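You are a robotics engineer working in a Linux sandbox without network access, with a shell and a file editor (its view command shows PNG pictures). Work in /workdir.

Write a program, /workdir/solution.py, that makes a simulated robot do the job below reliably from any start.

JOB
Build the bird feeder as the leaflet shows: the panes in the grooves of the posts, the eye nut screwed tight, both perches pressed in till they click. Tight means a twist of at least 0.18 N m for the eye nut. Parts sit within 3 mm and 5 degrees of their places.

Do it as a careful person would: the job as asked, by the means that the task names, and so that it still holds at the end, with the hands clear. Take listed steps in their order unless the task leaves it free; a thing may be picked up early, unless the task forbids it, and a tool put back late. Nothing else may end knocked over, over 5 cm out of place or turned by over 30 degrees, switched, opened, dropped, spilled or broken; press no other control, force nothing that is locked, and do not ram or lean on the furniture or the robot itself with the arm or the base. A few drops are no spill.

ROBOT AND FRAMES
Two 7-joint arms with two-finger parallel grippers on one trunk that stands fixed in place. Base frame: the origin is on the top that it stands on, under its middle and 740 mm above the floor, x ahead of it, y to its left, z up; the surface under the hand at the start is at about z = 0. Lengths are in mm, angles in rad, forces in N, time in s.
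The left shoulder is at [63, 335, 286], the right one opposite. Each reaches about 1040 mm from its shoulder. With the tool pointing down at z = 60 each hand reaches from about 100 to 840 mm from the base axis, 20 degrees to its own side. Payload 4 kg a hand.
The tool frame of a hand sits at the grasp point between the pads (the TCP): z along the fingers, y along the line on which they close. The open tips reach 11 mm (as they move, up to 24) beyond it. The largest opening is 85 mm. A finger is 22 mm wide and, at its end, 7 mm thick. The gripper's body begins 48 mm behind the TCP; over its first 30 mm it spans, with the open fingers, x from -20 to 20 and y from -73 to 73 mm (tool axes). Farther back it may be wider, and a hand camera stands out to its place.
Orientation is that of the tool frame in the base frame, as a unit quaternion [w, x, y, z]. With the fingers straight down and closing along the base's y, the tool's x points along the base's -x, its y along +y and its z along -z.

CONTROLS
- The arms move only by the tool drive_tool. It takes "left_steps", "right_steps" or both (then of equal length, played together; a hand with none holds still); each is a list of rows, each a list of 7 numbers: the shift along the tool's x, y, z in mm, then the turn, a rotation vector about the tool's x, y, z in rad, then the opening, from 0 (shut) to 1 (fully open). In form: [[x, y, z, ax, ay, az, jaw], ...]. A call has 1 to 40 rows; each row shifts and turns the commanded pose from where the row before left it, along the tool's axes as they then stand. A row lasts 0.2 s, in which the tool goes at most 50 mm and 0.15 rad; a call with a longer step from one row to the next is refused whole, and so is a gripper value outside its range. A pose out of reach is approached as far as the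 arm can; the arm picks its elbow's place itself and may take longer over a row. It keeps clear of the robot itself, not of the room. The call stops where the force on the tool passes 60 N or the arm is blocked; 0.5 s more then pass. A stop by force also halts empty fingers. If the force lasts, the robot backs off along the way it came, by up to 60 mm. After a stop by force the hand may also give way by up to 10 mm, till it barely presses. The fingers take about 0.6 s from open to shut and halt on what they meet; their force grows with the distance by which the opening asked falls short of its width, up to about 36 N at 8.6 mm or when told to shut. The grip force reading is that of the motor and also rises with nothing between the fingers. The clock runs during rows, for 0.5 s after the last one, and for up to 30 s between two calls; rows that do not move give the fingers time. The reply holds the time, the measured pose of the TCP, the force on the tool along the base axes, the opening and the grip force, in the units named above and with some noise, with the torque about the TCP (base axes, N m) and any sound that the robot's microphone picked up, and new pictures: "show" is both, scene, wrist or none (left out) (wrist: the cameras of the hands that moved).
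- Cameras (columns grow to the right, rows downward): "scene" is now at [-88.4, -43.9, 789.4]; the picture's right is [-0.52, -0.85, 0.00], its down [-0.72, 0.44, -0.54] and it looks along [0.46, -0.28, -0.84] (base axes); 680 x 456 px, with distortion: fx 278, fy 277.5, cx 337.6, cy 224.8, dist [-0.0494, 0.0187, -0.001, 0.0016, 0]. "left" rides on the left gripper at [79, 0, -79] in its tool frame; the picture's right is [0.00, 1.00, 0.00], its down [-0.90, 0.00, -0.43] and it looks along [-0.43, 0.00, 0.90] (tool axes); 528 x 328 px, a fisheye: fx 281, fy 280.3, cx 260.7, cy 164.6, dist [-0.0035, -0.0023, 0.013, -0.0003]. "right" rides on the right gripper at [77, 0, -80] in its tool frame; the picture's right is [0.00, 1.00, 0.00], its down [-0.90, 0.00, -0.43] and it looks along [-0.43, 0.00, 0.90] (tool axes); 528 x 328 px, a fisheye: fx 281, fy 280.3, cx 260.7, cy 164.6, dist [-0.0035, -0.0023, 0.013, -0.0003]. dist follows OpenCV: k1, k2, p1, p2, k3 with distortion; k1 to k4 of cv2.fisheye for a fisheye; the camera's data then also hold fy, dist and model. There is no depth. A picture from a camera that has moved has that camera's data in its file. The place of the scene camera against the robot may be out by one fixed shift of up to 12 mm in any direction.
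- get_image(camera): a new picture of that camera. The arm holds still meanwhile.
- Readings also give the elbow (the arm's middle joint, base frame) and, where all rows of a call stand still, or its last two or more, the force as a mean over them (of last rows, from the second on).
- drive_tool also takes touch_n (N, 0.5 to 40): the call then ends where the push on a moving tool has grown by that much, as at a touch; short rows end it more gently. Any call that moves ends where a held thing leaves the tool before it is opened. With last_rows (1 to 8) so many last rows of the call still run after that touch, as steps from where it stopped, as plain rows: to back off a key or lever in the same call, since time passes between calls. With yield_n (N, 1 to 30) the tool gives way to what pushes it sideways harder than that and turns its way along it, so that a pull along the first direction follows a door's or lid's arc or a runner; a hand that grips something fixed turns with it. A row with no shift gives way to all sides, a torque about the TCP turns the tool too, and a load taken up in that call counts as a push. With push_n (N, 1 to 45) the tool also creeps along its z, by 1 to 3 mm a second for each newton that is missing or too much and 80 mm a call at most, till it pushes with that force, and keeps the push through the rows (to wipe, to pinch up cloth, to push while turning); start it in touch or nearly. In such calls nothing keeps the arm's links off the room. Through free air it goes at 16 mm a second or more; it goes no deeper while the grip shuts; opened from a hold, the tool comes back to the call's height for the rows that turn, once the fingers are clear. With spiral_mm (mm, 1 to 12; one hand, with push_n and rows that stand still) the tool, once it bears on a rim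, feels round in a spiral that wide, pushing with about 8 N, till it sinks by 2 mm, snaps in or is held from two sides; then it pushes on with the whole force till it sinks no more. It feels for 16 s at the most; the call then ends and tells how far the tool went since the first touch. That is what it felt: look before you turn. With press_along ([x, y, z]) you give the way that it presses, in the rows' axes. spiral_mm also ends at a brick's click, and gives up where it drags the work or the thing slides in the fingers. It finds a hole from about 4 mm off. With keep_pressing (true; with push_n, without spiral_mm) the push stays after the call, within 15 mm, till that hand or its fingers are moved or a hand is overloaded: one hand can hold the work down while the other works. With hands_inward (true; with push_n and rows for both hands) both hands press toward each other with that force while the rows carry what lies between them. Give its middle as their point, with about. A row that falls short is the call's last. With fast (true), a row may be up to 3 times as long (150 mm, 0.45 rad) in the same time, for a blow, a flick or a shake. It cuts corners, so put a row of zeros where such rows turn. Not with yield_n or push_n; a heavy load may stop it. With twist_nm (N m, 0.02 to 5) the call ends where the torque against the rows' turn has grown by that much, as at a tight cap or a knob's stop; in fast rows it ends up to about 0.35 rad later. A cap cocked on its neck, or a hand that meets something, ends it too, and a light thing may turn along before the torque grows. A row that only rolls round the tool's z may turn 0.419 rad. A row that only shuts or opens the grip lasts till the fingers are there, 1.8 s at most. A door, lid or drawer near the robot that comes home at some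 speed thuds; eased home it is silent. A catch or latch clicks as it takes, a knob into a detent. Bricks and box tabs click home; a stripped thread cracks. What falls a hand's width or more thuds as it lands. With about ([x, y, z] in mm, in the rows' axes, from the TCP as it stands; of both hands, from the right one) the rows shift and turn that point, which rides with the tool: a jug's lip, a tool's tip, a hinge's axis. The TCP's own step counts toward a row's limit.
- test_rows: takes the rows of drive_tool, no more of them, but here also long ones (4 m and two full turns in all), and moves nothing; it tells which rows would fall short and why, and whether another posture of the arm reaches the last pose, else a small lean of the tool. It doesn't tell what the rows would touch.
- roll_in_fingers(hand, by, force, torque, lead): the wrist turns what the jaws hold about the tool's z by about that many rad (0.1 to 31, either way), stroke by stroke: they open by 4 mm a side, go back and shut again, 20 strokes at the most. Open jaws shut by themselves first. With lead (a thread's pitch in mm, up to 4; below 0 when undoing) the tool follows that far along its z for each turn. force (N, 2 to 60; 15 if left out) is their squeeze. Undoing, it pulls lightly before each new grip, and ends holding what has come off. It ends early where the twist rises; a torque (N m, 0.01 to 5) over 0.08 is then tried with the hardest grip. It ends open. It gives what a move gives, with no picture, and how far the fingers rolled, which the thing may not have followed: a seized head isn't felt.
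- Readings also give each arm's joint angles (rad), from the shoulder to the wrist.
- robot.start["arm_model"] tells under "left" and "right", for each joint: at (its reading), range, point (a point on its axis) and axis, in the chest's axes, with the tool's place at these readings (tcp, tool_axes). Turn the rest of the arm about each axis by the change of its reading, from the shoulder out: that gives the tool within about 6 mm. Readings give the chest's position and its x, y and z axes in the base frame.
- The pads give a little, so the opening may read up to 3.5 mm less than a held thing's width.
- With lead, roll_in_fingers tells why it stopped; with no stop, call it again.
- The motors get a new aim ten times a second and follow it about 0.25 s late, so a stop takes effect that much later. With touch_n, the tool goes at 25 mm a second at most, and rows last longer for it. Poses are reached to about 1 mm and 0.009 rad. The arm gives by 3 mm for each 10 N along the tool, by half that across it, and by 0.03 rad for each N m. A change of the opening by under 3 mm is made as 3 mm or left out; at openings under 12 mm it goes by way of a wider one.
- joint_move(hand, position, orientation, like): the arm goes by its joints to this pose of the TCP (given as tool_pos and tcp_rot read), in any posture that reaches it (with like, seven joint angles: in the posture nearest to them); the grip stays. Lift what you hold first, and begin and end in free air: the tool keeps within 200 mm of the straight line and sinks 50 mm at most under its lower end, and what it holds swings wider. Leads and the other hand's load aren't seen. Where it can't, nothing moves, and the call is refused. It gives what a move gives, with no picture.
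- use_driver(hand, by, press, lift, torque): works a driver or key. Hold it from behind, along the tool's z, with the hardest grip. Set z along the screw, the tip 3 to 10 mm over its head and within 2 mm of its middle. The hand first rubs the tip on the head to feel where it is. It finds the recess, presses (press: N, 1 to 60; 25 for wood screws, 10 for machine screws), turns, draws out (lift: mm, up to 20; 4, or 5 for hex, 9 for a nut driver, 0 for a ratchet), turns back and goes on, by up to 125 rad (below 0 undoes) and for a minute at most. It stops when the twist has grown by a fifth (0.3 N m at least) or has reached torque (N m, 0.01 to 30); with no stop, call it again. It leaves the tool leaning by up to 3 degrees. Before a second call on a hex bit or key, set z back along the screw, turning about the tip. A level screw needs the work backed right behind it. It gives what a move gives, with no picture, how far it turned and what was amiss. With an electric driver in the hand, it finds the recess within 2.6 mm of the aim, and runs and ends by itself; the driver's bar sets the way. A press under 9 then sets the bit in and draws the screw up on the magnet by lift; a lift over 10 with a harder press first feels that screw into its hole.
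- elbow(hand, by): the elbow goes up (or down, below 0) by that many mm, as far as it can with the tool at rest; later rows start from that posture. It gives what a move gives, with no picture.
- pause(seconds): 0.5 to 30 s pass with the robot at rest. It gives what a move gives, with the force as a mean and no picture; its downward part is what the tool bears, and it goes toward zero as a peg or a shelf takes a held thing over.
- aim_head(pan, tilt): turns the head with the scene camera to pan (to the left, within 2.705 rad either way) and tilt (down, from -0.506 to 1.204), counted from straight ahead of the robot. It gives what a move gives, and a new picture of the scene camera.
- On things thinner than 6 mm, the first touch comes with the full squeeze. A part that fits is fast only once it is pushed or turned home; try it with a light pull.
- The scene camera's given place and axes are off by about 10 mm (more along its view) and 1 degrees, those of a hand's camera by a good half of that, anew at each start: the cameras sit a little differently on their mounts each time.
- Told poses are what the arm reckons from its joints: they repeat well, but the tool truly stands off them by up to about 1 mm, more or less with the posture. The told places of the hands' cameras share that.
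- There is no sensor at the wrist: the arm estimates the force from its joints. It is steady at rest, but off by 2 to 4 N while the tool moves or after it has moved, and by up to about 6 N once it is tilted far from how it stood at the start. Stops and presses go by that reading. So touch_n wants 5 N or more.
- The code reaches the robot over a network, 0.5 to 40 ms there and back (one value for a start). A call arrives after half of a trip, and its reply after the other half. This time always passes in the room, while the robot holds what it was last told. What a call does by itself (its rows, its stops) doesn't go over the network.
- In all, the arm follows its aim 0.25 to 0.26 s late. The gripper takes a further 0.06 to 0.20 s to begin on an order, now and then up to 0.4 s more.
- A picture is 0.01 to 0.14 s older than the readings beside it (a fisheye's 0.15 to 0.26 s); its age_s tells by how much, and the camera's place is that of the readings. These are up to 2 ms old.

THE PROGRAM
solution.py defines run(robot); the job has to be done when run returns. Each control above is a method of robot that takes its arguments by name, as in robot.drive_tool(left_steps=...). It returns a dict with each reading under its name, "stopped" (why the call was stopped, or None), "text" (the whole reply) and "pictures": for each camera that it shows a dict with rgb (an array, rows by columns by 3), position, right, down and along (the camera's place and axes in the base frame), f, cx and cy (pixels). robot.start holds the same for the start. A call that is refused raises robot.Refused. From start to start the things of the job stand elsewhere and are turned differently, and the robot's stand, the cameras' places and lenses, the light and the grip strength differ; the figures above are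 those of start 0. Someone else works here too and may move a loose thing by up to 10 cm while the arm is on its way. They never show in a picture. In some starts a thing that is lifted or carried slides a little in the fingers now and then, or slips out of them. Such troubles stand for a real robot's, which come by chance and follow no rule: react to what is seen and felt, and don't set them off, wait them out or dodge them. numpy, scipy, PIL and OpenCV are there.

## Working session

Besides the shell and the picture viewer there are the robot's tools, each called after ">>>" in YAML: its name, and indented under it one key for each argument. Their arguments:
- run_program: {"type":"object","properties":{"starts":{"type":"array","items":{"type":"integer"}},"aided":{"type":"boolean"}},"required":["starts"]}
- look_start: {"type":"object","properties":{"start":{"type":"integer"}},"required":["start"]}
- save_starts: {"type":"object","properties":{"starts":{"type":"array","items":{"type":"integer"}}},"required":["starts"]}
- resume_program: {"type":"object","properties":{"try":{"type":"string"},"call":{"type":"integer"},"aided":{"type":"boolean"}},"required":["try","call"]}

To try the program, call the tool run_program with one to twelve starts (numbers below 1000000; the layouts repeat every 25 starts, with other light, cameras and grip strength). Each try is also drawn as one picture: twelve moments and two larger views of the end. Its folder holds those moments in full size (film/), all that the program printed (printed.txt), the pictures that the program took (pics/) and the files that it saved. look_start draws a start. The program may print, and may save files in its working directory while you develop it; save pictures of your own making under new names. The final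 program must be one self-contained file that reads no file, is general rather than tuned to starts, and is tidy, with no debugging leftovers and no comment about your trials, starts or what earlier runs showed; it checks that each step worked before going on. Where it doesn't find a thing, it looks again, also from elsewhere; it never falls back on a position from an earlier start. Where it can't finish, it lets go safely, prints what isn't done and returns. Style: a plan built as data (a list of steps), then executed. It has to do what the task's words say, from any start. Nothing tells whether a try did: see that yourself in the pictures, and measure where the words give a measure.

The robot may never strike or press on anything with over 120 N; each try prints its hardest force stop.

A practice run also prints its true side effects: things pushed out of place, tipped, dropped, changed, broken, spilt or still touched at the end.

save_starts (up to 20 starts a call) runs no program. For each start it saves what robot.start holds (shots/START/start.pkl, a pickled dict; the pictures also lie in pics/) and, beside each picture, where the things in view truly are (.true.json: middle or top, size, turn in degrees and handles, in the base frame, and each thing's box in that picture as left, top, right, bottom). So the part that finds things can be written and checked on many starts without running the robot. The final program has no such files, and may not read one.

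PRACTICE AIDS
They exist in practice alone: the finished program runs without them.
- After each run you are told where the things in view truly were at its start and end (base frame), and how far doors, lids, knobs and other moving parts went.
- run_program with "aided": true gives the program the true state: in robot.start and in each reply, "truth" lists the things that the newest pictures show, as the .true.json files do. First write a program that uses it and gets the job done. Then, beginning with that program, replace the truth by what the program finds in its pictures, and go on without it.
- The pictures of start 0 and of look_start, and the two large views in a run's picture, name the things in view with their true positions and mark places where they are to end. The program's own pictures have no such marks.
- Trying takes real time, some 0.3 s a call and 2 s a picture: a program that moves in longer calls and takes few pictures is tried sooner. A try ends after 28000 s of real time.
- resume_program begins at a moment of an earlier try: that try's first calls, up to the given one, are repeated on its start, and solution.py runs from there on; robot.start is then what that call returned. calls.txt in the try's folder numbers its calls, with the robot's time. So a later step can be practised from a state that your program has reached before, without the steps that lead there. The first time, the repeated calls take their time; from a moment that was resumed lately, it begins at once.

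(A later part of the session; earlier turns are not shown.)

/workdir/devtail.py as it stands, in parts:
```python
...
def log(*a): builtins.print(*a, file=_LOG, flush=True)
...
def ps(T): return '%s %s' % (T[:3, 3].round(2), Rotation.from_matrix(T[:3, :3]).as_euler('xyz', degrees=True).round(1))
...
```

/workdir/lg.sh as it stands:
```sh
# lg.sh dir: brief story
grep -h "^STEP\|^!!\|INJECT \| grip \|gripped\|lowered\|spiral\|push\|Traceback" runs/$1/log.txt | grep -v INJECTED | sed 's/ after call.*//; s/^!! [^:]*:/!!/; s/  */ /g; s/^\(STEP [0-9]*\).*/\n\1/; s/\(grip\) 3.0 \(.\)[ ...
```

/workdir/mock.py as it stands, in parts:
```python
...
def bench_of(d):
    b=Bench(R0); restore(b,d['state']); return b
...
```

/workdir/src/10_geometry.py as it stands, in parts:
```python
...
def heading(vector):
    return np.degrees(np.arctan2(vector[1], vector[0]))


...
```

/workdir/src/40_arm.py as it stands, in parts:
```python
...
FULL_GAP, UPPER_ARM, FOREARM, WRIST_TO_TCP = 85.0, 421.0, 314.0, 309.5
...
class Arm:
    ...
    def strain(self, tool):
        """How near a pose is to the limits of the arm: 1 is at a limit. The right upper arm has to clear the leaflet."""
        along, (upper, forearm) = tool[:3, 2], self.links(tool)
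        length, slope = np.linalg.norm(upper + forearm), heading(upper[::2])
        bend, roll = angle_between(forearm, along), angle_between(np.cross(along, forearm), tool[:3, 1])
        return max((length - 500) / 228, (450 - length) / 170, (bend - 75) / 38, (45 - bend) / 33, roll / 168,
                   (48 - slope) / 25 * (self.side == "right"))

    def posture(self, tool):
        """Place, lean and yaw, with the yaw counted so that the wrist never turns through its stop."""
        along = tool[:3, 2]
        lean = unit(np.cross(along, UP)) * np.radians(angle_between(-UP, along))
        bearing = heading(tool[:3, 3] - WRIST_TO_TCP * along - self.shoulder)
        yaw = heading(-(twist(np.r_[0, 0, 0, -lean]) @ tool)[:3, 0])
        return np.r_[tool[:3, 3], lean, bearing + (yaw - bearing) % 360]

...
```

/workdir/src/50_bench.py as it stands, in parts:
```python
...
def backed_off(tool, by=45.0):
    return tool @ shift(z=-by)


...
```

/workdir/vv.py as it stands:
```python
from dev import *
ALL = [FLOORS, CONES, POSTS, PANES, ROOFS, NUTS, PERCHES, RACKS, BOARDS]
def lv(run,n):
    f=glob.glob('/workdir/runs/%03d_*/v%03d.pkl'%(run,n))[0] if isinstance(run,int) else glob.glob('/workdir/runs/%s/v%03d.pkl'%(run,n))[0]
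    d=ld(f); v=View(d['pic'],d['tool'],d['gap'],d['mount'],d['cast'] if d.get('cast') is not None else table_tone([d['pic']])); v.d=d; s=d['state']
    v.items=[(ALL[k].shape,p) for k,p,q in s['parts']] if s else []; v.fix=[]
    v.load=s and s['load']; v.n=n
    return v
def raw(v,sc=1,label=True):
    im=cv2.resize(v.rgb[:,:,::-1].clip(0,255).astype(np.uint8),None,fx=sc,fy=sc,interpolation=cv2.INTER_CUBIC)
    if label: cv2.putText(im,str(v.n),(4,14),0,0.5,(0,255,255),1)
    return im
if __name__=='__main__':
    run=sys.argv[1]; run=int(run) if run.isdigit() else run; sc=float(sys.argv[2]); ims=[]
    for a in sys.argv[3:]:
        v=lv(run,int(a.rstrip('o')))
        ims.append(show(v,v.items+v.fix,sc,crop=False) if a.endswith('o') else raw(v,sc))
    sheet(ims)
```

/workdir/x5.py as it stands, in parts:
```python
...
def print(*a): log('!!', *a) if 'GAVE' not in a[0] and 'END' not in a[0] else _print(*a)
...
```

>>> run_program:
  starts: [104,124,112,114]
  aided: true

```text
start 104: the program ran to its end; ended at 1233 s after 591 calls; force stops 0; side effects: none; picture: runs/033_start104/film.png
truly, at the start (base frame, mm): bird feeder floor middle [505.0, -218.0, 101.0], turned 105.0 degrees; seed cone middle [634.0, -11.0, 28.0], turned 86.0 degrees; grooved post middle [626.0, -597.0, 76.0], turned 89.0 degrees; feeder pane middle [426.0, -434.0, 58.0], turned 89.0 degrees; grooved post middle [627.0, -532.0, 76.0], turned 89.0 degrees; feeder pane middle [424.0, -558.0, 58.0], turned 89.0 degrees; grooved post middle [628.0, -467.0, 76.0], turned 179.0 degrees; feeder pane middle [526.0, -436.0, 58.0], turned 89.0 degrees; grooved post middle [630.0, -402.0, 76.0], turned -1.0 degrees; feeder pane middle [524.0, -560.0, 58.0],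 turned 89.0 degrees; feeder roof middle [478.0, 129.0, 42.0], turned 86.0 degrees; eye nut middle [499.0, -13.0, 27.0], turned 86.0 degrees; round perch middle [609.0, 126.0, 21.0], turned 86.0 degrees; round perch middle [658.0, 123.0, 21.0], turned 86.0 degrees; cream parts board middle [523.0, -498.0, 13.0], turned 89.0 degrees; leaflet middle [245.0, -246.0, 133.0], turned 91.0 degrees
truly, at the end (base frame, mm): bird feeder floor middle [515.0, -207.0, 101.0], turned 103.0 degrees; seed cone middle [515.0, -207.0, 38.0], turned -38.0 degrees; grooved post middle [481.0, -263.0, 67.0], turned 13.0 degrees; feeder pane middle [559.0, -197.0, 80.0], turned -77.0 degrees; grooved post middle [570.0, -242.0, 67.0], turned 103.0 degrees; feeder pane middle [526.0, -253.0, 80.0], turned -167.0 degrees; grooved post middle [549.0, -152.0, 67.0], turned -166.0 degrees; feeder pane middle [504.0, -163.0, 80.0], turned 14.0 degrees; grooved post middle [459.0, -174.0, 67.0], turned -77.0 degrees; feeder pane middle [470.0, -218.0, 80.0], turned -76.0 degrees; feeder roof middle [515.0, -207.0, 161.0], turned 103.0 degrees; eye nut middle [515.0, -207.0, 214.0], turned 60.0 degrees; round perch middle [620.0, -183.0, 27.0], turned 103.0 degrees; round perch middle [409.0, -232.0, 27.0], turned 103.0 degrees; scrap tray middle [280.0, 315.0, 23.0], turned 90.0 degrees; teal t-shirt middle [264.0, -746.0, 44.0], its own corners (two of the hem, then the upper outer ends) [[257.0, -748.0, 33.0], [251.0, -743.0, 7.0], [325.0, -756.0, 6.0], [181.0, -777.0, 6.0]], the middle of its top edge [262.0, -804.0, 7.0], 15% lying open
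set post 3 in its socket: the post does not seem to sit as it should
slide pane 1 into its grooves: the pane does not go in
The eye nut took a twist of 0.32 N m.
lay perch 2 in its notches: the fingers missed the perch
lay perch 2 in its notches: the perch does not seem to sit as it should
END after call 590 cpu 101

start 124: the program ran to its end; ended at 830 s after 385 calls; force stops 0; side effects: none; picture: runs/033_start124/film.png
truly, at the start (base frame, mm): bird feeder floor middle [524.0, -211.0, 101.0], turned 70.0 degrees; seed cone middle [633.0, -17.0, 28.0], turned 87.0 degrees; grooved post middle [631.0, -604.0, 76.0], turned 91.0 degrees; feeder pane middle [426.0, -447.0, 58.0], turned 91.0 degrees; grooved post middle [630.0, -539.0, 76.0], turned 91.0 degrees; feeder pane middle [428.0, -571.0, 58.0], turned 91.0 degrees; grooved post middle [630.0, -474.0, 76.0], turned -179.0 degrees; feeder pane middle [526.0, -446.0, 58.0], turned 91.0 degrees; grooved post middle [629.0, -409.0, 76.0], turned 1.0 degrees; feeder pane middle [528.0, -570.0, 58.0], turned 91.0 degrees; feeder roof middle [476.0, 122.0, 42.0], turned 87.0 degrees; eye nut middle [498.0, -19.0, 27.0], turned 87.0 degrees; round perch middle [607.0, 120.0, 21.0], turned 87.0 degrees; round perch middle [656.0, 117.0, 21.0], turned 87.0 degrees; leaflet middle [250.0, -220.0, 133.0], turned 93.0 degrees; cream parts board middle [525.0, -508.0, 13.0], turned 91.0 degrees
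truly, at the end (base frame, mm): bird feeder floor middle [525.0, -208.0, 101.0], turned 70.0 degrees; seed cone middle [525.0, -209.0, 38.0], turned 80.0 degrees; grooved post middle [553.0, -267.0, 67.0], turned 71.0 degrees; feeder pane middle [482.0, -193.0, 80.0], turned -110.0 degrees; grooved post middle [466.0, -237.0, 67.0], turned -19.0 degrees; feeder pane middle [509.0, -252.0, 80.0], turned 161.0 degrees; grooved post middle [497.0, -150.0, 67.0], turned -108.0 degrees; feeder roof middle [525.0, -209.0, 161.0], turned 71.0 degrees; eye nut middle [525.0, -208.0, 214.0], turned 16.0 degrees; round perch middle [423.0, -172.0, 27.0], turned 70.0 degrees; round perch middle [627.0, -244.0, 27.0], turned 70.0 degrees; scrap tray middle [280.0, 315.0, 23.0], turned 90.0 degrees; teal t-shirt middle [264.0, -746.0, 44.0], its own corners (two of the hem, then the upper outer ends) [[257.0, -748.0, 33.0], [251.0, -743.0, 7.0], [325.0, -756.0, 6.0], [181.0, -777.0, 6.0]], the middle of its top edge [262.0, -804.0, 7.0], 15% lying open; splint basket middle [270.0, -752.0, 28.0], turned 90.0 degrees; cream parts board middle [525.0, -508.0, 13.0], turned 91.0 degrees; leaflet middle [250.0, -220.0, 133.0], turned 93.0 degrees
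The eye nut took a twist of 0.46 N m.
END after call 383 cpu 64

start 112: the program ran to its end; ended at 934 s after 426 calls; force stops 0; side effects: none; picture: runs/033_start112/film.png
truly, at the start (base frame, mm): bird feeder floor middle [539.0, -229.0, 101.0], turned 103.0 degrees; seed cone middle [639.0, -8.0, 28.0], turned 91.0 degrees; grooved post middle [635.0, -613.0, 76.0], turned 90.0 degrees; feeder pane middle [432.0, -453.0, 58.0], turned 90.0 degrees; grooved post middle [635.0, -548.0, 76.0], turned 90.0 degrees; feeder pane middle [432.0, -577.0, 58.0], turned 90.0 degrees; grooved post middle [635.0, -483.0, 76.0], turned 180.0 degrees; feeder pane middle [532.0, -453.0, 58.0], turned 90.0 degrees; grooved post middle [635.0, -418.0, 76.0], turned 0.0 degrees; feeder pane middle [532.0, -577.0, 58.0], turned 90.0 degrees; feeder roof middle [473.0, 120.0, 42.0], turned 91.0 degrees; eye nut middle [505.0, -19.0, 27.0], turned 91.0 degrees; round perch middle [603.0, 127.0, 21.0], turned 91.0 degrees; round perch middle [653.0, 128.0, 21.0], turned 91.0 degrees; cream parts board middle [530.0, -515.0, 13.0], turned 90.0 degrees; leaflet middle [264.0, -250.0, 133.0], turned 91.0 degrees
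truly, at the end (base frame, mm): bird feeder floor middle [539.0, -230.0, 101.0], turned 102.0 degrees; seed cone middle [540.0, -230.0, 38.0], turned 98.0 degrees; grooved post middle [505.0, -285.0, 67.0], turned 12.0 degrees; feeder pane middle [585.0, -220.0, 80.0], turned -78.0 degrees; grooved post middle [595.0, -265.0, 67.0], turned 102.0 degrees; feeder pane middle [549.0, -275.0, 80.0], turned -168.0 degrees; grooved post middle [575.0, -175.0, 67.0], turned -167.0 degrees; grooved post middle [485.0, -195.0, 67.0], turned -78.0 degrees; feeder pane middle [495.0, -240.0, 80.0], turned 102.0 degrees; feeder roof middle [540.0, -230.0, 161.0], turned 103.0 degrees; eye nut middle [539.0, -230.0, 214.0], turned 59.0 degrees; round perch middle [434.0, -253.0, 27.0], turned 102.0 degrees; round perch middle [645.0, -207.0, 27.0], turned 102.0 degrees; scrap tray middle [280.0, 315.0, 23.0], turned 90.0 degrees; teal t-shirt middle [264.0, -746.0, 44.0], its own corners (two of the hem, then the upper outer ends) [[257.0, -748.0, 33.0], [251.0, -743.0, 7.0], [325.0, -756.0, 6.0], [181.0, -777.0, 6.0]], the middle of its top edge [262.0, -804.0, 7.0], 15% lying open; splint basket middle [270.0, -752.0, 28.0], turned 90.0 degrees
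learn where the left hand's camera sits: the views of the board do not agree
The eye nut took a twist of 0.34 N m.
END after call 425 cpu 77

start 114: the program ran to its end; ended at 1026 s after 501 calls; force stops 0; side effects: none; picture: runs/033_start114/film.png
truly, at the start (base frame, mm): bird feeder floor middle [504.0, -190.0, 101.0], turned 89.0 degrees; seed cone middle [636.0, -15.0, 28.0], turned 89.0 degrees; grooved post middle [627.0, -599.0, 76.0], turned 91.0 degrees; feeder pane middle [421.0, -444.0, 58.0], turned 91.0 degrees; grooved post middle [626.0, -534.0, 76.0], turned 91.0 degrees; feeder pane middle [423.0, -568.0, 58.0], turned 91.0 degrees; grooved post middle [624.0, -469.0, 76.0], turned -179.0 degrees; feeder pane middle [521.0, -442.0, 58.0], turned 91.0 degrees; grooved post middle [623.0, -404.0, 76.0], turned 1.0 degrees; feeder pane middle [523.0, -566.0, 58.0], turned 91.0 degrees; feeder roof middle [472.0, 117.0, 42.0], turned 89.0 degrees; eye nut middle [500.0, -23.0, 27.0], turned 89.0 degrees; round perch middle [603.0, 121.0, 21.0], turned 89.0 degrees; round perch middle [653.0, 120.0, 21.0], turned 89.0 degrees; leaflet middle [243.0, -238.0, 133.0], turned 90.0 degrees; teal t-shirt middle [264.0, -746.0, 44.0], its own corners (two of the hem, then the upper outer ends) [[257.0, -748.0, 33.0], [251.0, -743.0, 7.0], [325.0, -756.0, 6.0], [181.0, -777.0, 6.0]], the middle of its top edge [262.0, -804.0, 7.0], 15% lying open
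truly, at the end (base frame, mm): bird feeder floor middle [505.0, -191.0, 101.0], turned 88.0 degrees; seed cone middle [506.0, -192.0, 38.0], turned -148.0 degrees; grooved post middle [550.0, -239.0, 67.0], turned 88.0 degrees; feeder pane middle [507.0, -146.0, 80.0], turned 178.0 degrees; grooved post middle [458.0, -236.0, 67.0], turned -2.0 degrees; feeder pane middle [552.0, -193.0, 80.0], turned 88.0 degrees; grooved post middle [553.0, -147.0, 67.0], turned 178.0 degrees; feeder pane middle [504.0, -238.0, 80.0], turned -2.0 degrees; grooved post middle [461.0, -144.0, 67.0], turned -92.0 degrees; feeder pane middle [460.0, -190.0, 80.0], turned -92.0 degrees; feeder roof middle [506.0, -192.0, 161.0], turned 89.0 degrees; eye nut middle [505.0, -192.0, 214.0], turned 41.0 degrees; round perch middle [398.0, -188.0, 27.0], turned 88.0 degrees; round perch middle [613.0, -195.0, 27.0], turned 88.0 degrees; scrap tray middle [280.0, 315.0, 23.0], turned 90.0 degrees; teal t-shirt middle [264.0, -746.0, 44.0], its own corners (two of the hem, then the upper outer ends) [[257.0, -748.0, 33.0], [251.0, -743.0, 7.0], [325.0, -756.0, 6.0], [181.0, -777.0, 6.0]], the middle of its top edge [262.0, -804.0, 7.0], 15% lying open
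slide pane 1 into its grooves: the part slipped out of the fingers
The eye nut took a twist of 0.35 N m.
lay perch 2 in its notches: the left hand did not get where it was sent
END after call 500 cpu 76
```

```bash
cd /workdir; cat > lg2.sh <<'E'
# lg2.sh run: only the steps with something special
for d in runs/$1_*; do echo "== $d"; sh lg.sh ${d#runs/} 3000 | grep -v "^;*STEP [0-9]*;*$" | grep -vE "^;?STEP [0-9]+;grip . [0-9.]+ [0-9]+;gripped [0-9.]+(;lowered [-0-9.]+)?;?$" | cut -c1-${2:-500}; done
E
sh lg2.sh 033
```

```text
== runs/033_start104
STEP 7;grip r 4.93 0;gripped 18.0;lowered -0.15;!! the post does not seem to sit as it should
STEP 9;grip r 4.25 0;gripped 2.9;!! the pane does not go in;lowered 0.12;grip r 4.07 0;gripped 2.9;lowered 0.09
STEP 11;push 1 2.35 None [-0.1 0.4 -0.4];push 1 -1.96 None [0.9 0.9 0.8];grip r 4.08 0;gripped 2.9;lowered -0.32
STEP 15;!! The eye nut took a twist of 0.32 N m.
STEP 18;grip l 3.37 49;gripped 0.0;!! the fingers missed the perch;grip l 2.91 49;gripped 0.0;!! the fingers missed the perch;grip l 1.83 49;gripped 9.9;lowered 6.23;!! the perch does not seem to sit as it should;grip l -0.53 49;gripped 9.9;lowered 6.53
STEP 19;!! END;

== runs/033_start112
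STEP 3;!! the views of the board do not agree
STEP 15;!! The eye nut took a twist of 0.34 N m.
STEP 19;!! END;

== runs/033_start114
STEP 9;grip r 3.73 0;gripped 2.8;!! the part slipped out of the fingers;grip r 3.73 0;gripped 2.8;lowered 0.87
STEP 15;!! The eye nut took a twist of 0.35 N m.
STEP 18;grip l 3.28 27;!! the left hand did not get where it was sent;grip l 4.58 49;gripped 10.0;lowered 6.54
STEP 19;!! END;

== runs/033_start124
STEP 15;!! The eye nut took a twist of 0.46 N m.
STEP 18;grip l -1.62 26;gripped 10.0;lowered 6.29
STEP 19;!! END;
```

```bash
cd /workdir && cat > st.sh <<'E'
# st.sh dir step [width]: log of a step, compact
sed -n "/^STEP $2 /,/^STEP $(($2+1)) /p" runs/$1/log.txt | grep -v "grip 0.0\|-inf" | sed 's/  */ /g; s/\[ /[/g; s/ \]/]/g; s/; the commanded pose is now the measured one//; s/stopped in //' | cut -c1-${3:-150}
E
sh st.sh 033_start104 7 | tail -12; sh st.sh 033_start104 9 | grep -v "side\|seen floor" | head -32
```

```text
 held post v[33, 34] 0.86 moved [0.27 -0.67 -0.69] [-0.3 -0. -0.1] -> [572.42 -241.79 43.12] [-0.3 0.1 103.5] 18.5 17.2 0.0
 entered False 9.35 [0.5 -0.2 -1.6]
 lowered -0.15 [0.2 0.3 -0.6]
 seen floor v[35] 0.93 moved [-0.44 -0.11 -0.23] [0.1 0. -0.1] -> [516. -208.05 -0.38] [0.1 0.1 13.8]
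 side 36 0.88 [-0.92 -0.22 -0.68]
 seen post v[35, 36] 0.87 moved [0.95 0.13 1.19] [-0.1 -0.3 -92.7] -> [571.31 -240.83 2.66] [0.2 -0.1 11.1]
 inspected 0.87 [0.95 0.13 1.19 -0.06 -0.29 -92.24]
!! set post 3 in its socket: the post does not seem to sit as it should
 seen floor v[37, 38, 39] 0.84 moved [-0.25 0.46 0.3] [0. -0. -0.] -> [515.64 -207.66 -0.07] [0.1 0.1 13.8]
 seen post v[37, 38, 39] 0.83 moved [-0.36 -1.57 -0.69] [-0.5 -0.7 -179.] -> [571.25 -242.44 1.97] [0.2 -0.2 -167.9]
 seen post v[40, 41, 42] 0.91 moved [-0.98 -0.45 0.7] [-0.4 0.1 -88.5] -> [572.12 -241.79 2.66] [-0.1 0. 103.6]
STEP 8 set post 4 in its socket after call 128 t 281.1 cpu 35
STEP 9 slide pane 1 into its grooves after call 147 t 316.4 cpu 38
 grip 3.0 right 4.25 0 [521.98 -456.15 117.64] [180. 0. -91.2] [526.23 -157.33 139.74] [179.9 -0. 13.7] 0
 seen board with the rack v[48] 0.89 moved [0.29 0.42 0.35] [-0.1 -0. -0.1] -> [521.35 -496.9 -0.01] [-0.1 -0. -1.4]
 gripped 2.9 [-0.4 0.64 0.25]
 leans [[0.0, 0.1], [-0.0, -0.1], [0.4, 1.2], [0.2, -0.0]]
 held pane v[49, 50] 0.84 moved [-1.67 0.11 0.2] [-0.2 0.2 0.3] -> [507.01 -162.16 157.62] [-0.2 0.2 -166.2] 17.3 16.6 0.0
 entered True 103.32 [-1.2 1. 0.]
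 leans [[0.0, 0.2], [0.1, 0.0], [0.6, 0.9], [0.1, 0.2]]
 held pane v[51, 52] 0.84 moved [0.31 -0.52 -0.25] [-0.1 -0.3 -0.1] -> [504.39 -162.57 157.57] [0.1 -0.4 -167.] 17.5 16.5 0.0
 entered True 103.2 [0.2 0. -0.6]
 leans [[0.0, 0.1], [0.2, -0.0], [0.6, 1.2], [0.1, 0.1]]
 held pane v[53, 54] 0.84 moved [-0.2 0.01 0.04] [0. 0. -0.1] -> [505.02 -162.55 157.72] [-0. -0.1 -166.5] 17.6 16.7 0.0
 entered True 102.43 [1.5 0.6 -0.7]
!! slide pane 1 into its grooves: the pane does not go in
 seen board with the rack v[55] 0.94 moved [0.47 -0.49 0.03] [0. 0. 0.2] -> [521.81 -497.4 0.01] [-0. 0. -1.2]
 held pane v[55] 0.74 moved [0.38 0.36 0.23] [0.3 0. -0.3] -> [523.07 -434.46 50.37] [0.7 0.2 -92.] 5.0 3.6 0.0
 entered False 10.42 [-1.3 0.8 -1.]
 lowered 0.12 [-0.3 -0.1 -0.4]
 grip 3.0 right 4.07 0 [522.72 -457.39 118.01] [180. -0. -91.2] [526.52 -157.8 139.87] [-179.9 0. 13.6] 0
 seen board with the rack v[56] 0.90 moved [-0.25 -0.67 0.11] [0.1 -0.1 -0.] -> [521.55 -498.07 0.13] [0.1 -0. -1.2]
 gripped 2.9 [0.02 0.54 0.46]
 leans [[-0.1, 0.1], [0.1, 0.0], [0.8, -0.1], [0.1, 0.2]]
 held pane v[57, 58] 0.83 moved [1.64 -0.16 -0.17] [-0.1 -0.4 0.3] -> [504.08 -162.06 157.97] [-0.2 -0.5 -166.8] 16.3 15.2 0.0
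 entered False 95.49 [-1.5 0.7 0.6]
 lowered 0.09 [1.7 -0.8 -0.3]
 seen pane v[59, 60] 1.00 moved [0.03 -0.34 0.16] [-0.5 -0. -0.4] -> [505.11 -162.42 30.31] [-0.5 0. -166.9]
 inspected 1.0 [0.03 -0.34 0.16 -0.47 -0.03 -0.42]
 leans [[-0.1, 0.2], [0.4, 0.2], [0.2, 0.1], [0.3, 0.1]]
STEP 10 slide pane 2 into its grooves after call 197 t 407.7 cpu 46
```

```bash
cd /workdir && for d in runs/019* runs/020* runs/022* runs/023* runs/025* runs/033*; do echo -n "${d#runs/} "; awk '/^STEP/{k=$3" "$4; printf " %s:", $2} /entered/{printf "%s", ($2=="True")?"X":"."} /spiral/{printf "s"}' $d/log.txt; echo; done | sed 's/ [0-3]://g'; sh st.sh 033_start104 18 170 | grep -v "side\|board"
```

```text
019_start3 . 4:. 5:. 6:. 7:. 8:. 9:. 10:. 11:. 12:. 13:X 14: 15:. 16: 17:. 18:
019_start7 . 4:. 5:. 6:. 7:. 8:. 9:. 10:X. 11:.X.X. 12:
020_start0 
020_start1 . 4:. 5:. 6:. 7:. 8:. 9:. 10:. 11:. 12:. 13:X 14: 15:X. 16: 17:
020_start2 . 4:. 5:. 6:. 7:. 8:. 9:. 10:. 11:. 12:. 13:X 14: 15:. 16: 17:. 18:
020_start4 . 4:. 5:Xs 6:. 7:. 8:. 9:. 10:. 11:
022_start1  4:. 5:. 6:. 7:. 8:. 9:X. 10:.XX.................X............
022_start7  4:. 5:. 6:. 7:. 8:. 9:. 10:. 11:. 12:. 13:. 14:X 15: 16:.
023_start1  4:. 5:. 6:. 7:. 8:. 9:. 10:. 11:. 12:. 13:. 14:X 15: 16:. 17: 18:. 19:
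023_start7  4:. 5:. 6:. 7:. 8:. 9:. 10:. 11:. 12:. 13:. 14:X 15: 16:. 17: 18:... 19:
025_start4  4:. 5:. 6:. 7:. 8:. 9:. 10:X. 11:. 12:
025_start5  4:. 5:. 6:. 7:. 8:. 9:. 10:. 11:. 12:
033_start104  4:. 5:. 6:. 7:. 8:. 9:XXX.. 10:. 11:. 12:. 13:. 14:X 15: 16:. 17: 18:.. 19:
033_start112  4:. 5:. 6:. 7:. 8:. 9:XX. 10:. 11:. 12:. 13:. 14:X 15: 16:. 17: 18:. 19:
033_start114  4:. 5:. 6:. 7:. 8:. 9:X. 10:. 11:. 12:. 13:. 14:X 15: 16:. 17: 18:. 19:
033_start124  4:. 5:. 6:. 7:. 8:. 9:. 10:. 11:. 12:X. 13:. 14:X 15: 16:. 17: 18:. 19:
STEP 18 lay perch 2 in its notches after call 480 t 958.1 cpu 68
 grip 3.0 left 3.37 49 [660.62 167.1 42.3] [180. 55.2 86.4] [399.26 -189.58 47.16] [-179.9 55.1 103.2] 6.0
 seen perch v[91] 0.84 moved [-4.82 -0.2 -0.02] [0. 0.1 0.] -> [658. 128.44 22.21] [-0. -0.1 -93.6]
 gripped 0.0 [-3.71 1.55 -3.84]
!! lay perch 2 in its notches: the fingers missed the perch
 seen perch v[92, 93, 94] 0.68 moved [0.26 -1.66 -0.5] [-0. -0.2 0.] -> [656.32 128.29 21.71] [-0. -0.3 -93.5]
 seen perch v[95, 96, 97] 0.80 moved [4.39 -0.09 0.28] [-0. 0.7 -0.1] -> [655.96 123.91 22.01] [-0. 0.4 -93.7]
 grip 3.0 left 2.91 49 [658.73 167.15 42.58] [-180. 54.6 86.4] [399.26 -189.58 47.16] [-179.9 55.1 103.2] 6.0
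 seen perch v[98] 0.78 moved [-4.66 -0.23 -0.11] [-0. 0.3 0.1] -> [656.03 128.58 21.93] [-0. 0.7 -93.5]
 gripped 0.0 [-4.4 2.22 -2.94]
!! lay perch 2 in its notches: the fingers missed the perch
 seen perch v[99, 100, 101] 0.69 moved [0.17 1.05 -0.05] [0. -0.4 -0.1] -> [657.06 128.35 21.89] [-0. 0.3 -93.6]
 seen perch v[102, 103, 104] 0.78 moved [4.46 -0.15 -0.16] [-0. -0. -0.1] -> [656.64 123.91 21.7] [-0. 0.3 -93.7]
 grip 3.0 left 1.83 49 [649.37 167.86 39.45] [135.1 44.9 50.9] [399.26 -189.58 47.16] [-179.9 55.1 103.2] 6.0
 seen perch v[105] 0.80 moved [-4.08 -0.08 -0.03] [-0. 0. 0.1] -> [656.85 127.98 21.65] [30. 0.3 -93.6]
 gripped 9.9 [0.18 0.03 0.38]
 seen floor v[106] 0.78 moved [-0.75 1.5 -0.63] [0.2 0. 0.3] -> [513.18 -206.24 -0.78] [0.1 0.1 13.4]
 held perch v[106] 0.64 moved [0.12 0.17 -0.31] [0. -0.4 -0.1] -> [407.94 -231.94 52.53] [-0.1 -0.2 -77.3] -0.4 -2.3 0.0
 entered False 6.23 [-1.6 1.1 0.9]
 lowered 6.23 [-1.6 1.1 0.9]
 seen floor v[107] 0.76 moved [0.6 -0.49 1.26] [-0.2 -0. -0.1] -> [514.16 -207.89 0.25] [-0.1 0.1 13.2]
 seen perch v[107] 0.71 moved [5.7 4.38 -0.13] [-0. -0.1 -0.6] -> [414.63 -237.14 27.25] [-0.1 -0.2 -77.3]
 inspected 0.71 [5.7 4.38 -0.13 -0. -0.1 -0.56]
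!! lay perch 2 in its notches: the perch does not seem to sit as it should
 seen floor v[108, 109, 110] 0.81 moved [0.02 0.14 -0.65] [-0. 0. -0.1] -> [514.15 -207.75 -0.4] [-0.1 0.1 13.2]
 seen perch v[108, 109, 110] 0.79 moved [-0.51 -4.81 -1.1] [-0. -0.7 1.1] -> [409.83 -237.7 26.15] [-0.1 -0.9 -76.3]
 seen perch v[111, 112, 113] 0.84 moved [0.57 0.7 0.56] [-0. 0.7 -0.4] -> [410.64 -238.07 26.72] [-0.1 -0.2 -76.7]
 grip 3.0 left -0.53 49 [400.64 -195.68 46.78] [-179.8 55.2 103.5] [399.15 -189.96 46.97] [-179.8 55.1 103.3] 6.0
 seen perch v[114] 0.66 moved [1.19 -1.14 -0.01] [-0. 0.2 -0.2] -> [409.8 -239.49 26.71] [-0.1 -0. -76.9]
 gripped 9.9 [-0.38 0.03 -0.3]
 seen floor v[115] 0.84 moved [-0.03 -1.89 0.86] [0. 0. -0.1] -> [514.55 -209.6 0.47] [-0. 0.1 13.]
 held perch v[115] 0.80 moved [-0.26 0.23 0.1] [0. 0.7 -0.1] -> [409.41 -231.83 52.91] [0. 0.5 -77.] 1.1 0.0 0.0
 entered False 6.53 [-2.6 0.9 2.1]
 lowered 6.53 [-2.6 0.9 2.1]
 seen floor v[116] 0.84 moved [-0.23 0.32 -0.48] [0.1 -0.1 0.1] -> [513.89 -207.68 0.28] [0. 0. 13.1]
 seen perch v[116] 0.81 moved [-0.94 0.05 -0.58] [-0. -0. 0.2] -> [408.54 -231.27 26.71] [-0. 0. -76.7]
 inspected 0.81 [-0.94 0.05 -0.58 -0. -0.02 0.17]
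STEP 19 press perch 2 in after call 579 t 1202.5 cpu 98
```

```bash
cd /workdir && export OMP_NUM_THREADS=1 && python3 vv.py 033_start104 1 91o 105o 106o; python3 - <<'E'
from mock import *
for n in (91,98,105):
    v=lv('033_start104',n); print(ps(v.tool),v.tool[:3,0],v.mount[:3],[ (t['name'],t['centre']) for t in v.d['truth'] if 'perch' in t['name']])
    b=bench_of(v.d); print(b.left.strain(v.tool), b.left.strain(backed_off(v.tool,-45)), b.left.posture(v.tool), heading(v.tool[:3,3]-WRIST_TO_TCP*v.tool[:3,2]-b.left.shoulder))
E
```

```text
[657.6 118.1 114.9] rpy [-179.91   -5.59   86.43] [0.06 0.99 0.1 ] [ 6.46 -6.67 -3.05] [('round perch', [620.0, -183.0, 27.0]), ('round perch', [658.0, 123.0, 21.0])]
0.6924751851613674 0.6575390337114433 [657.6  118.1  114.9    0.1   -0.     0.   266.43] -22.094420635026545
[655.5 118.3 114.1] rpy [-179.9    -5.43   86.26] [0.06 0.99 0.09] [ 6.46 -6.67 -3.05] [('round perch', [620.0, -183.0, 27.0]), ('round perch', [657.0, 122.0, 21.0])]
0.6816863052017568 0.6564777930129355 [655.5  118.3  114.1    0.09  -0.     0.   266.27] -22.076632154530284
[654.6 118.6 113.1] rpy [179.96  -5.44  70.18] [0.34 0.94 0.09] [ 6.46 -6.67 -3.05] [('round perch', [620.0, -183.0, 27.0]), ('round perch', [657.0, 122.0, 21.0])]
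0.6391613588825918 0.6040355400681636 [654.6  118.6  113.1    0.09  -0.03   0.   250.18] -22.235160437268767
```

View /workdir/v/a.png

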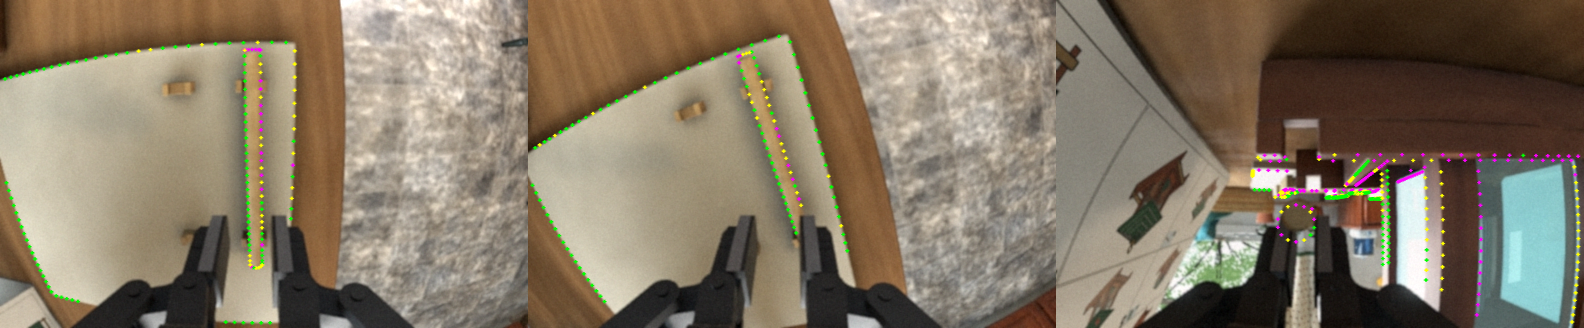

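```bash
cd /workdir && export OMP_NUM_THREADS=1 && sh st.sh 033_start114 18 330 | head -14;  sh st.sh 033_start112 3 150; sed -n 481,492p runs/033_start104/calls.txt | tr '\n' ';'; grep -h "gripped [19][0.]" runs/033*/log.txt; grep -h "stroke\|twist" runs/033_start104/log.txt | tail -12 | cut -c1-100
```

```text
STEP 18 lay perch 2 in its notches after call 464 t 929.3 cpu 63
 grip 3.0 left 3.28 27 [653.33 163.62 39.83] [180. -55.3 -90.7] [614.62 -151.89 47.41] [179.8 -54.8 -91.4] 6.0
 [466 t938] left hand out of reach, approached as far as the arm can: row 12 (row 12: joint 6, 7 at its end (1 is at the shoulder); short by 12.0 mm and 0.052 rad)
!! lay perch 2 in its notches: the left hand did not get where it was sent
 seen floor v[79, 80, 81] 0.80 moved [0.08 0.07 -0.34] [-0.1 -0.1 -0.2] -> [505.45 -192.09 -0.12] [0.1 0. -1.8]
 grip 3.0 left 4.58 49 [653.33 163.62 39.83] [-180. 55.3 89.3] [614.78 -152.14 47.15] [-180. 54.9 88.2] 6.0
 seen perch v[82] 1.00 moved [0. -0.21 -0.01] [0. 0.1 0.2] -> [652.59 120.05 19.79] [-0. -0.2 -90.5]
 gripped 10.0 [-0.01 -0.25 -0.01]
 seen floor v[83] 0.89 moved [-0.34 -1.34 -0.01] [-0.1 -0.1 0.1] -> [505.07 -193.42 -0.13] [0. -0.1 -1.8]
 held perch v[83] 0.87 moved [-0.18 -0.19 0.38] [-0. 0.7 0.1] -> [614.1 -195.82 53.6] [0.1 0.9 -91.6] 1.8 -2.2 0.0
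 entered False 6.54 [-1.3 -0.1 1.8]
 lowered 6.54 [-1.3 -0.1 1.8]
 seen floor v[84] 0.91 moved [0.01 -0.07 -0.22] [0. 0.2 0.1] -> [505.1 -192.19 -0.13] [0. 0.1 -1.7]
 seen perch v[84] 0.97 moved [0.43 -0.49 -1.07] [0. -0. -0.4] -> [612.61 -195.74 25.57] [-0.1 0. -92.]
STEP 3 learn where the left hand's camera sits after call 30 t 70.2 cpu 20
 mount 3 [-2.81 -3.08 0.17] [0.35 0.25 -0.59] 0.6
!! learn where the left hand's camera sits: the views of the board do not agree
 seen roof v[17, 18, 19] 0.23 moved [-0.33 1.82 -0.24] [3.2 0.2 0.6] -> [472.06 121.39 7.67] [3.1 0.1 1.4]
 seen roof v[17, 18, 19] 0.86 moved [-10.23 -36.83 0.81] [0.1 0.2 1.9] -> [462.72 82.6 8.8] [-0.1 -0.1 -87.3]
 seen roof v[20, 21, 22] 0.86 moved [0.16 0.03 -0.44] [-0. -0.1 0.] -> [462.87 82.65 8.37] [-0.1 0.1 2.7]
 seen seed cone v[23, 24, 25] 0.87 moved [-0.12 0.03 -0.09] [-0.1 0.1 -0.1] -> [639.01 -8.03 8.21] [-0.2 0.2 -2.8]
 seen roof v[26, 27, 28] 0.84 moved [-0.39 -0.03 -0.37] [-0. 0. -0.] -> [462.48 82.6 8.] [-0.1 0.1 2.7]
 seen eye nut v[26, 27, 28] 0.78 moved [-0.04 0.04 -0.01] [-0.1 -0.1 -0.4] -> [504.3 -20.09 8.73] [0.1 -0.1 -89.9]
 seen roof v[29, 30, 31] 0.84 moved [0.03 0.07 0.16] [-0.1 0. 0.] -> [462.51 82.67 8.16] [-0.2 0.1 2.7]
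 seen eye nut v[29, 30, 31] 0.87 moved [-0.29 -0.29 0.57] [0.5 0.2 4.5] -> [504.01 -19.79 9.3] [0.6 0. -85.4]
 seen plain board v[29, 30, 31] 1.00 moved [-0.05 0.17 -0.05] [-0. -0. -0.1] -> [532.35 80.15 0.11] [0. 0. 0.8]
 seen plain board v[32, 33, 34] 1.00 moved [0.52 -0.03 -0.26] [-0. 0. 0.] -> [532.87 80.13 -0.15] [-0. 0. 0.8]
 seen perch v[32, 33, 34] 0.80 moved [1.17 0.12 -0.64] [-0. -1.4 -0.1] -> [653.18 127.51 21.67] [0. -1.5 -89.2]
 seen perch v[32, 33, 34] 0.84 moved [2.07 0.13 0.45] [0. -0.5 0.1] -> [603.36 126.06 21.93] [-0. -0.5 -89.1]
 mount 3 [-2.74 -3.03 0.7] [0.35 0.24 -0.55] 0.85
STEP 4 set the seed cone over the rod after call 85 t 208.0 cpu 32
481 965.1 s drive_tool;482 966.1 s drive_tool;483 969.5 s drive_tool;484 970.5 s drive_tool;485 971.2 s drive_tool;486 973.7 s drive_tool;487 975.2 s drive_tool;488 976.7 s drive_tool;489 977.7 s drive_tool;490 979.0 s drive_tool;491 980.7 s drive_tool;492 983.1 s drive_tool;   gripped 9.9 [-0.5  -0.01  0.51]
   gripped 9.9 [0.18 0.03 0.38]
   gripped 9.9 [-0.38  0.03 -0.3 ]
   gripped 10.1 [-0.15 -0.95 -0.15]
   gripped 10.1 [ 0.28  0.33 -0.1 ]
   gripped 10.0 [ 0.14 -0.43  0.16]
   gripped 10.0 [-0.01 -0.25 -0.01]
   gripped 9.6 [-0.3   1.01  0.33]
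   gripped 10.0 [-0.33 -0.01  0.53]
   twist 0.01
   stroke False 137.55 0.17 [-0.41  0.2  -0.3 ] [-6.7 -0.6 19.1] 5.5
   twist 0.03
   stroke True 90.97 0.29 [-0.01  0.6  -1.  ] [ 1.6 -0.2 -0.1] 5.5
   twist 0.06
   stroke False 80.43 0.23 [-0.01  0.1   0.  ] [-5.  -3.  19.1] 5.5
   twist 0.25
   stroke False 70.3 0.36 [ 1.09  0.4  -0.3 ] [-4.4 -1.6 18.5] 5.5
   twist 0.25
   stroke False 59.9 0.55 [-0.31 -0.2   0.1 ] [-4.5 -1.4 19.1] 5.5
   twist 0.32
!! The eye nut took a twist of 0.32 N m.
```

```bash
cd /workdir && ls && wc -l src/*
```

```text
ba0.py
ba1.py
build.py
c1.py
c2.py
c3.py
cal0.pkl
colours.pkl
delta0_L.npy
delta0_R.npy
dev.py
devstate.py
devtail.py
dims.py
drops.pkl
dropsim.py
e1.py
e2.py
e3.py
e4.py
ed.py
geo.py
lay.py
lg.sh
lg2.sh
lib0.py
m2.py
m3.py
m4.py
m4_cone.pkl
m4_nut.pkl
m4_pane.pkl
m4_paneA.pkl
m4_perch.pkl
m4_post.pkl
m4_roof.pkl
m5.py
mock.py
mont.py
mounts12.pkl
old
pics
rd.py
runs
shots
solution.py
src
st.sh
start0
t1.py
t10.py
t11.py
t12.py
t13.py
t14.py
t15.py
t16.py
t17.py
t18.py
t19.py
t2.py
t20.py
t21.py
t3.py
t4.py
t5.py
t6.py
t7.py
t8.py
t9.py
tr.py
v
vv.py
why.py
x1.py
x2.py
x3.py
x4.py
x5.py
x5a.py
   232 src/10_geometry.py
   191 src/20_parts.py
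   130 src/25_kinds.py
   283 src/30_vision.py
   157 src/35_search.py
   147 src/40_arm.py
   212 src/50_bench.py
   287 src/55_looking.py
   385 src/60_handling.py
   147 src/70_steps.py
    46 src/80_plan.py
  2217 total
```

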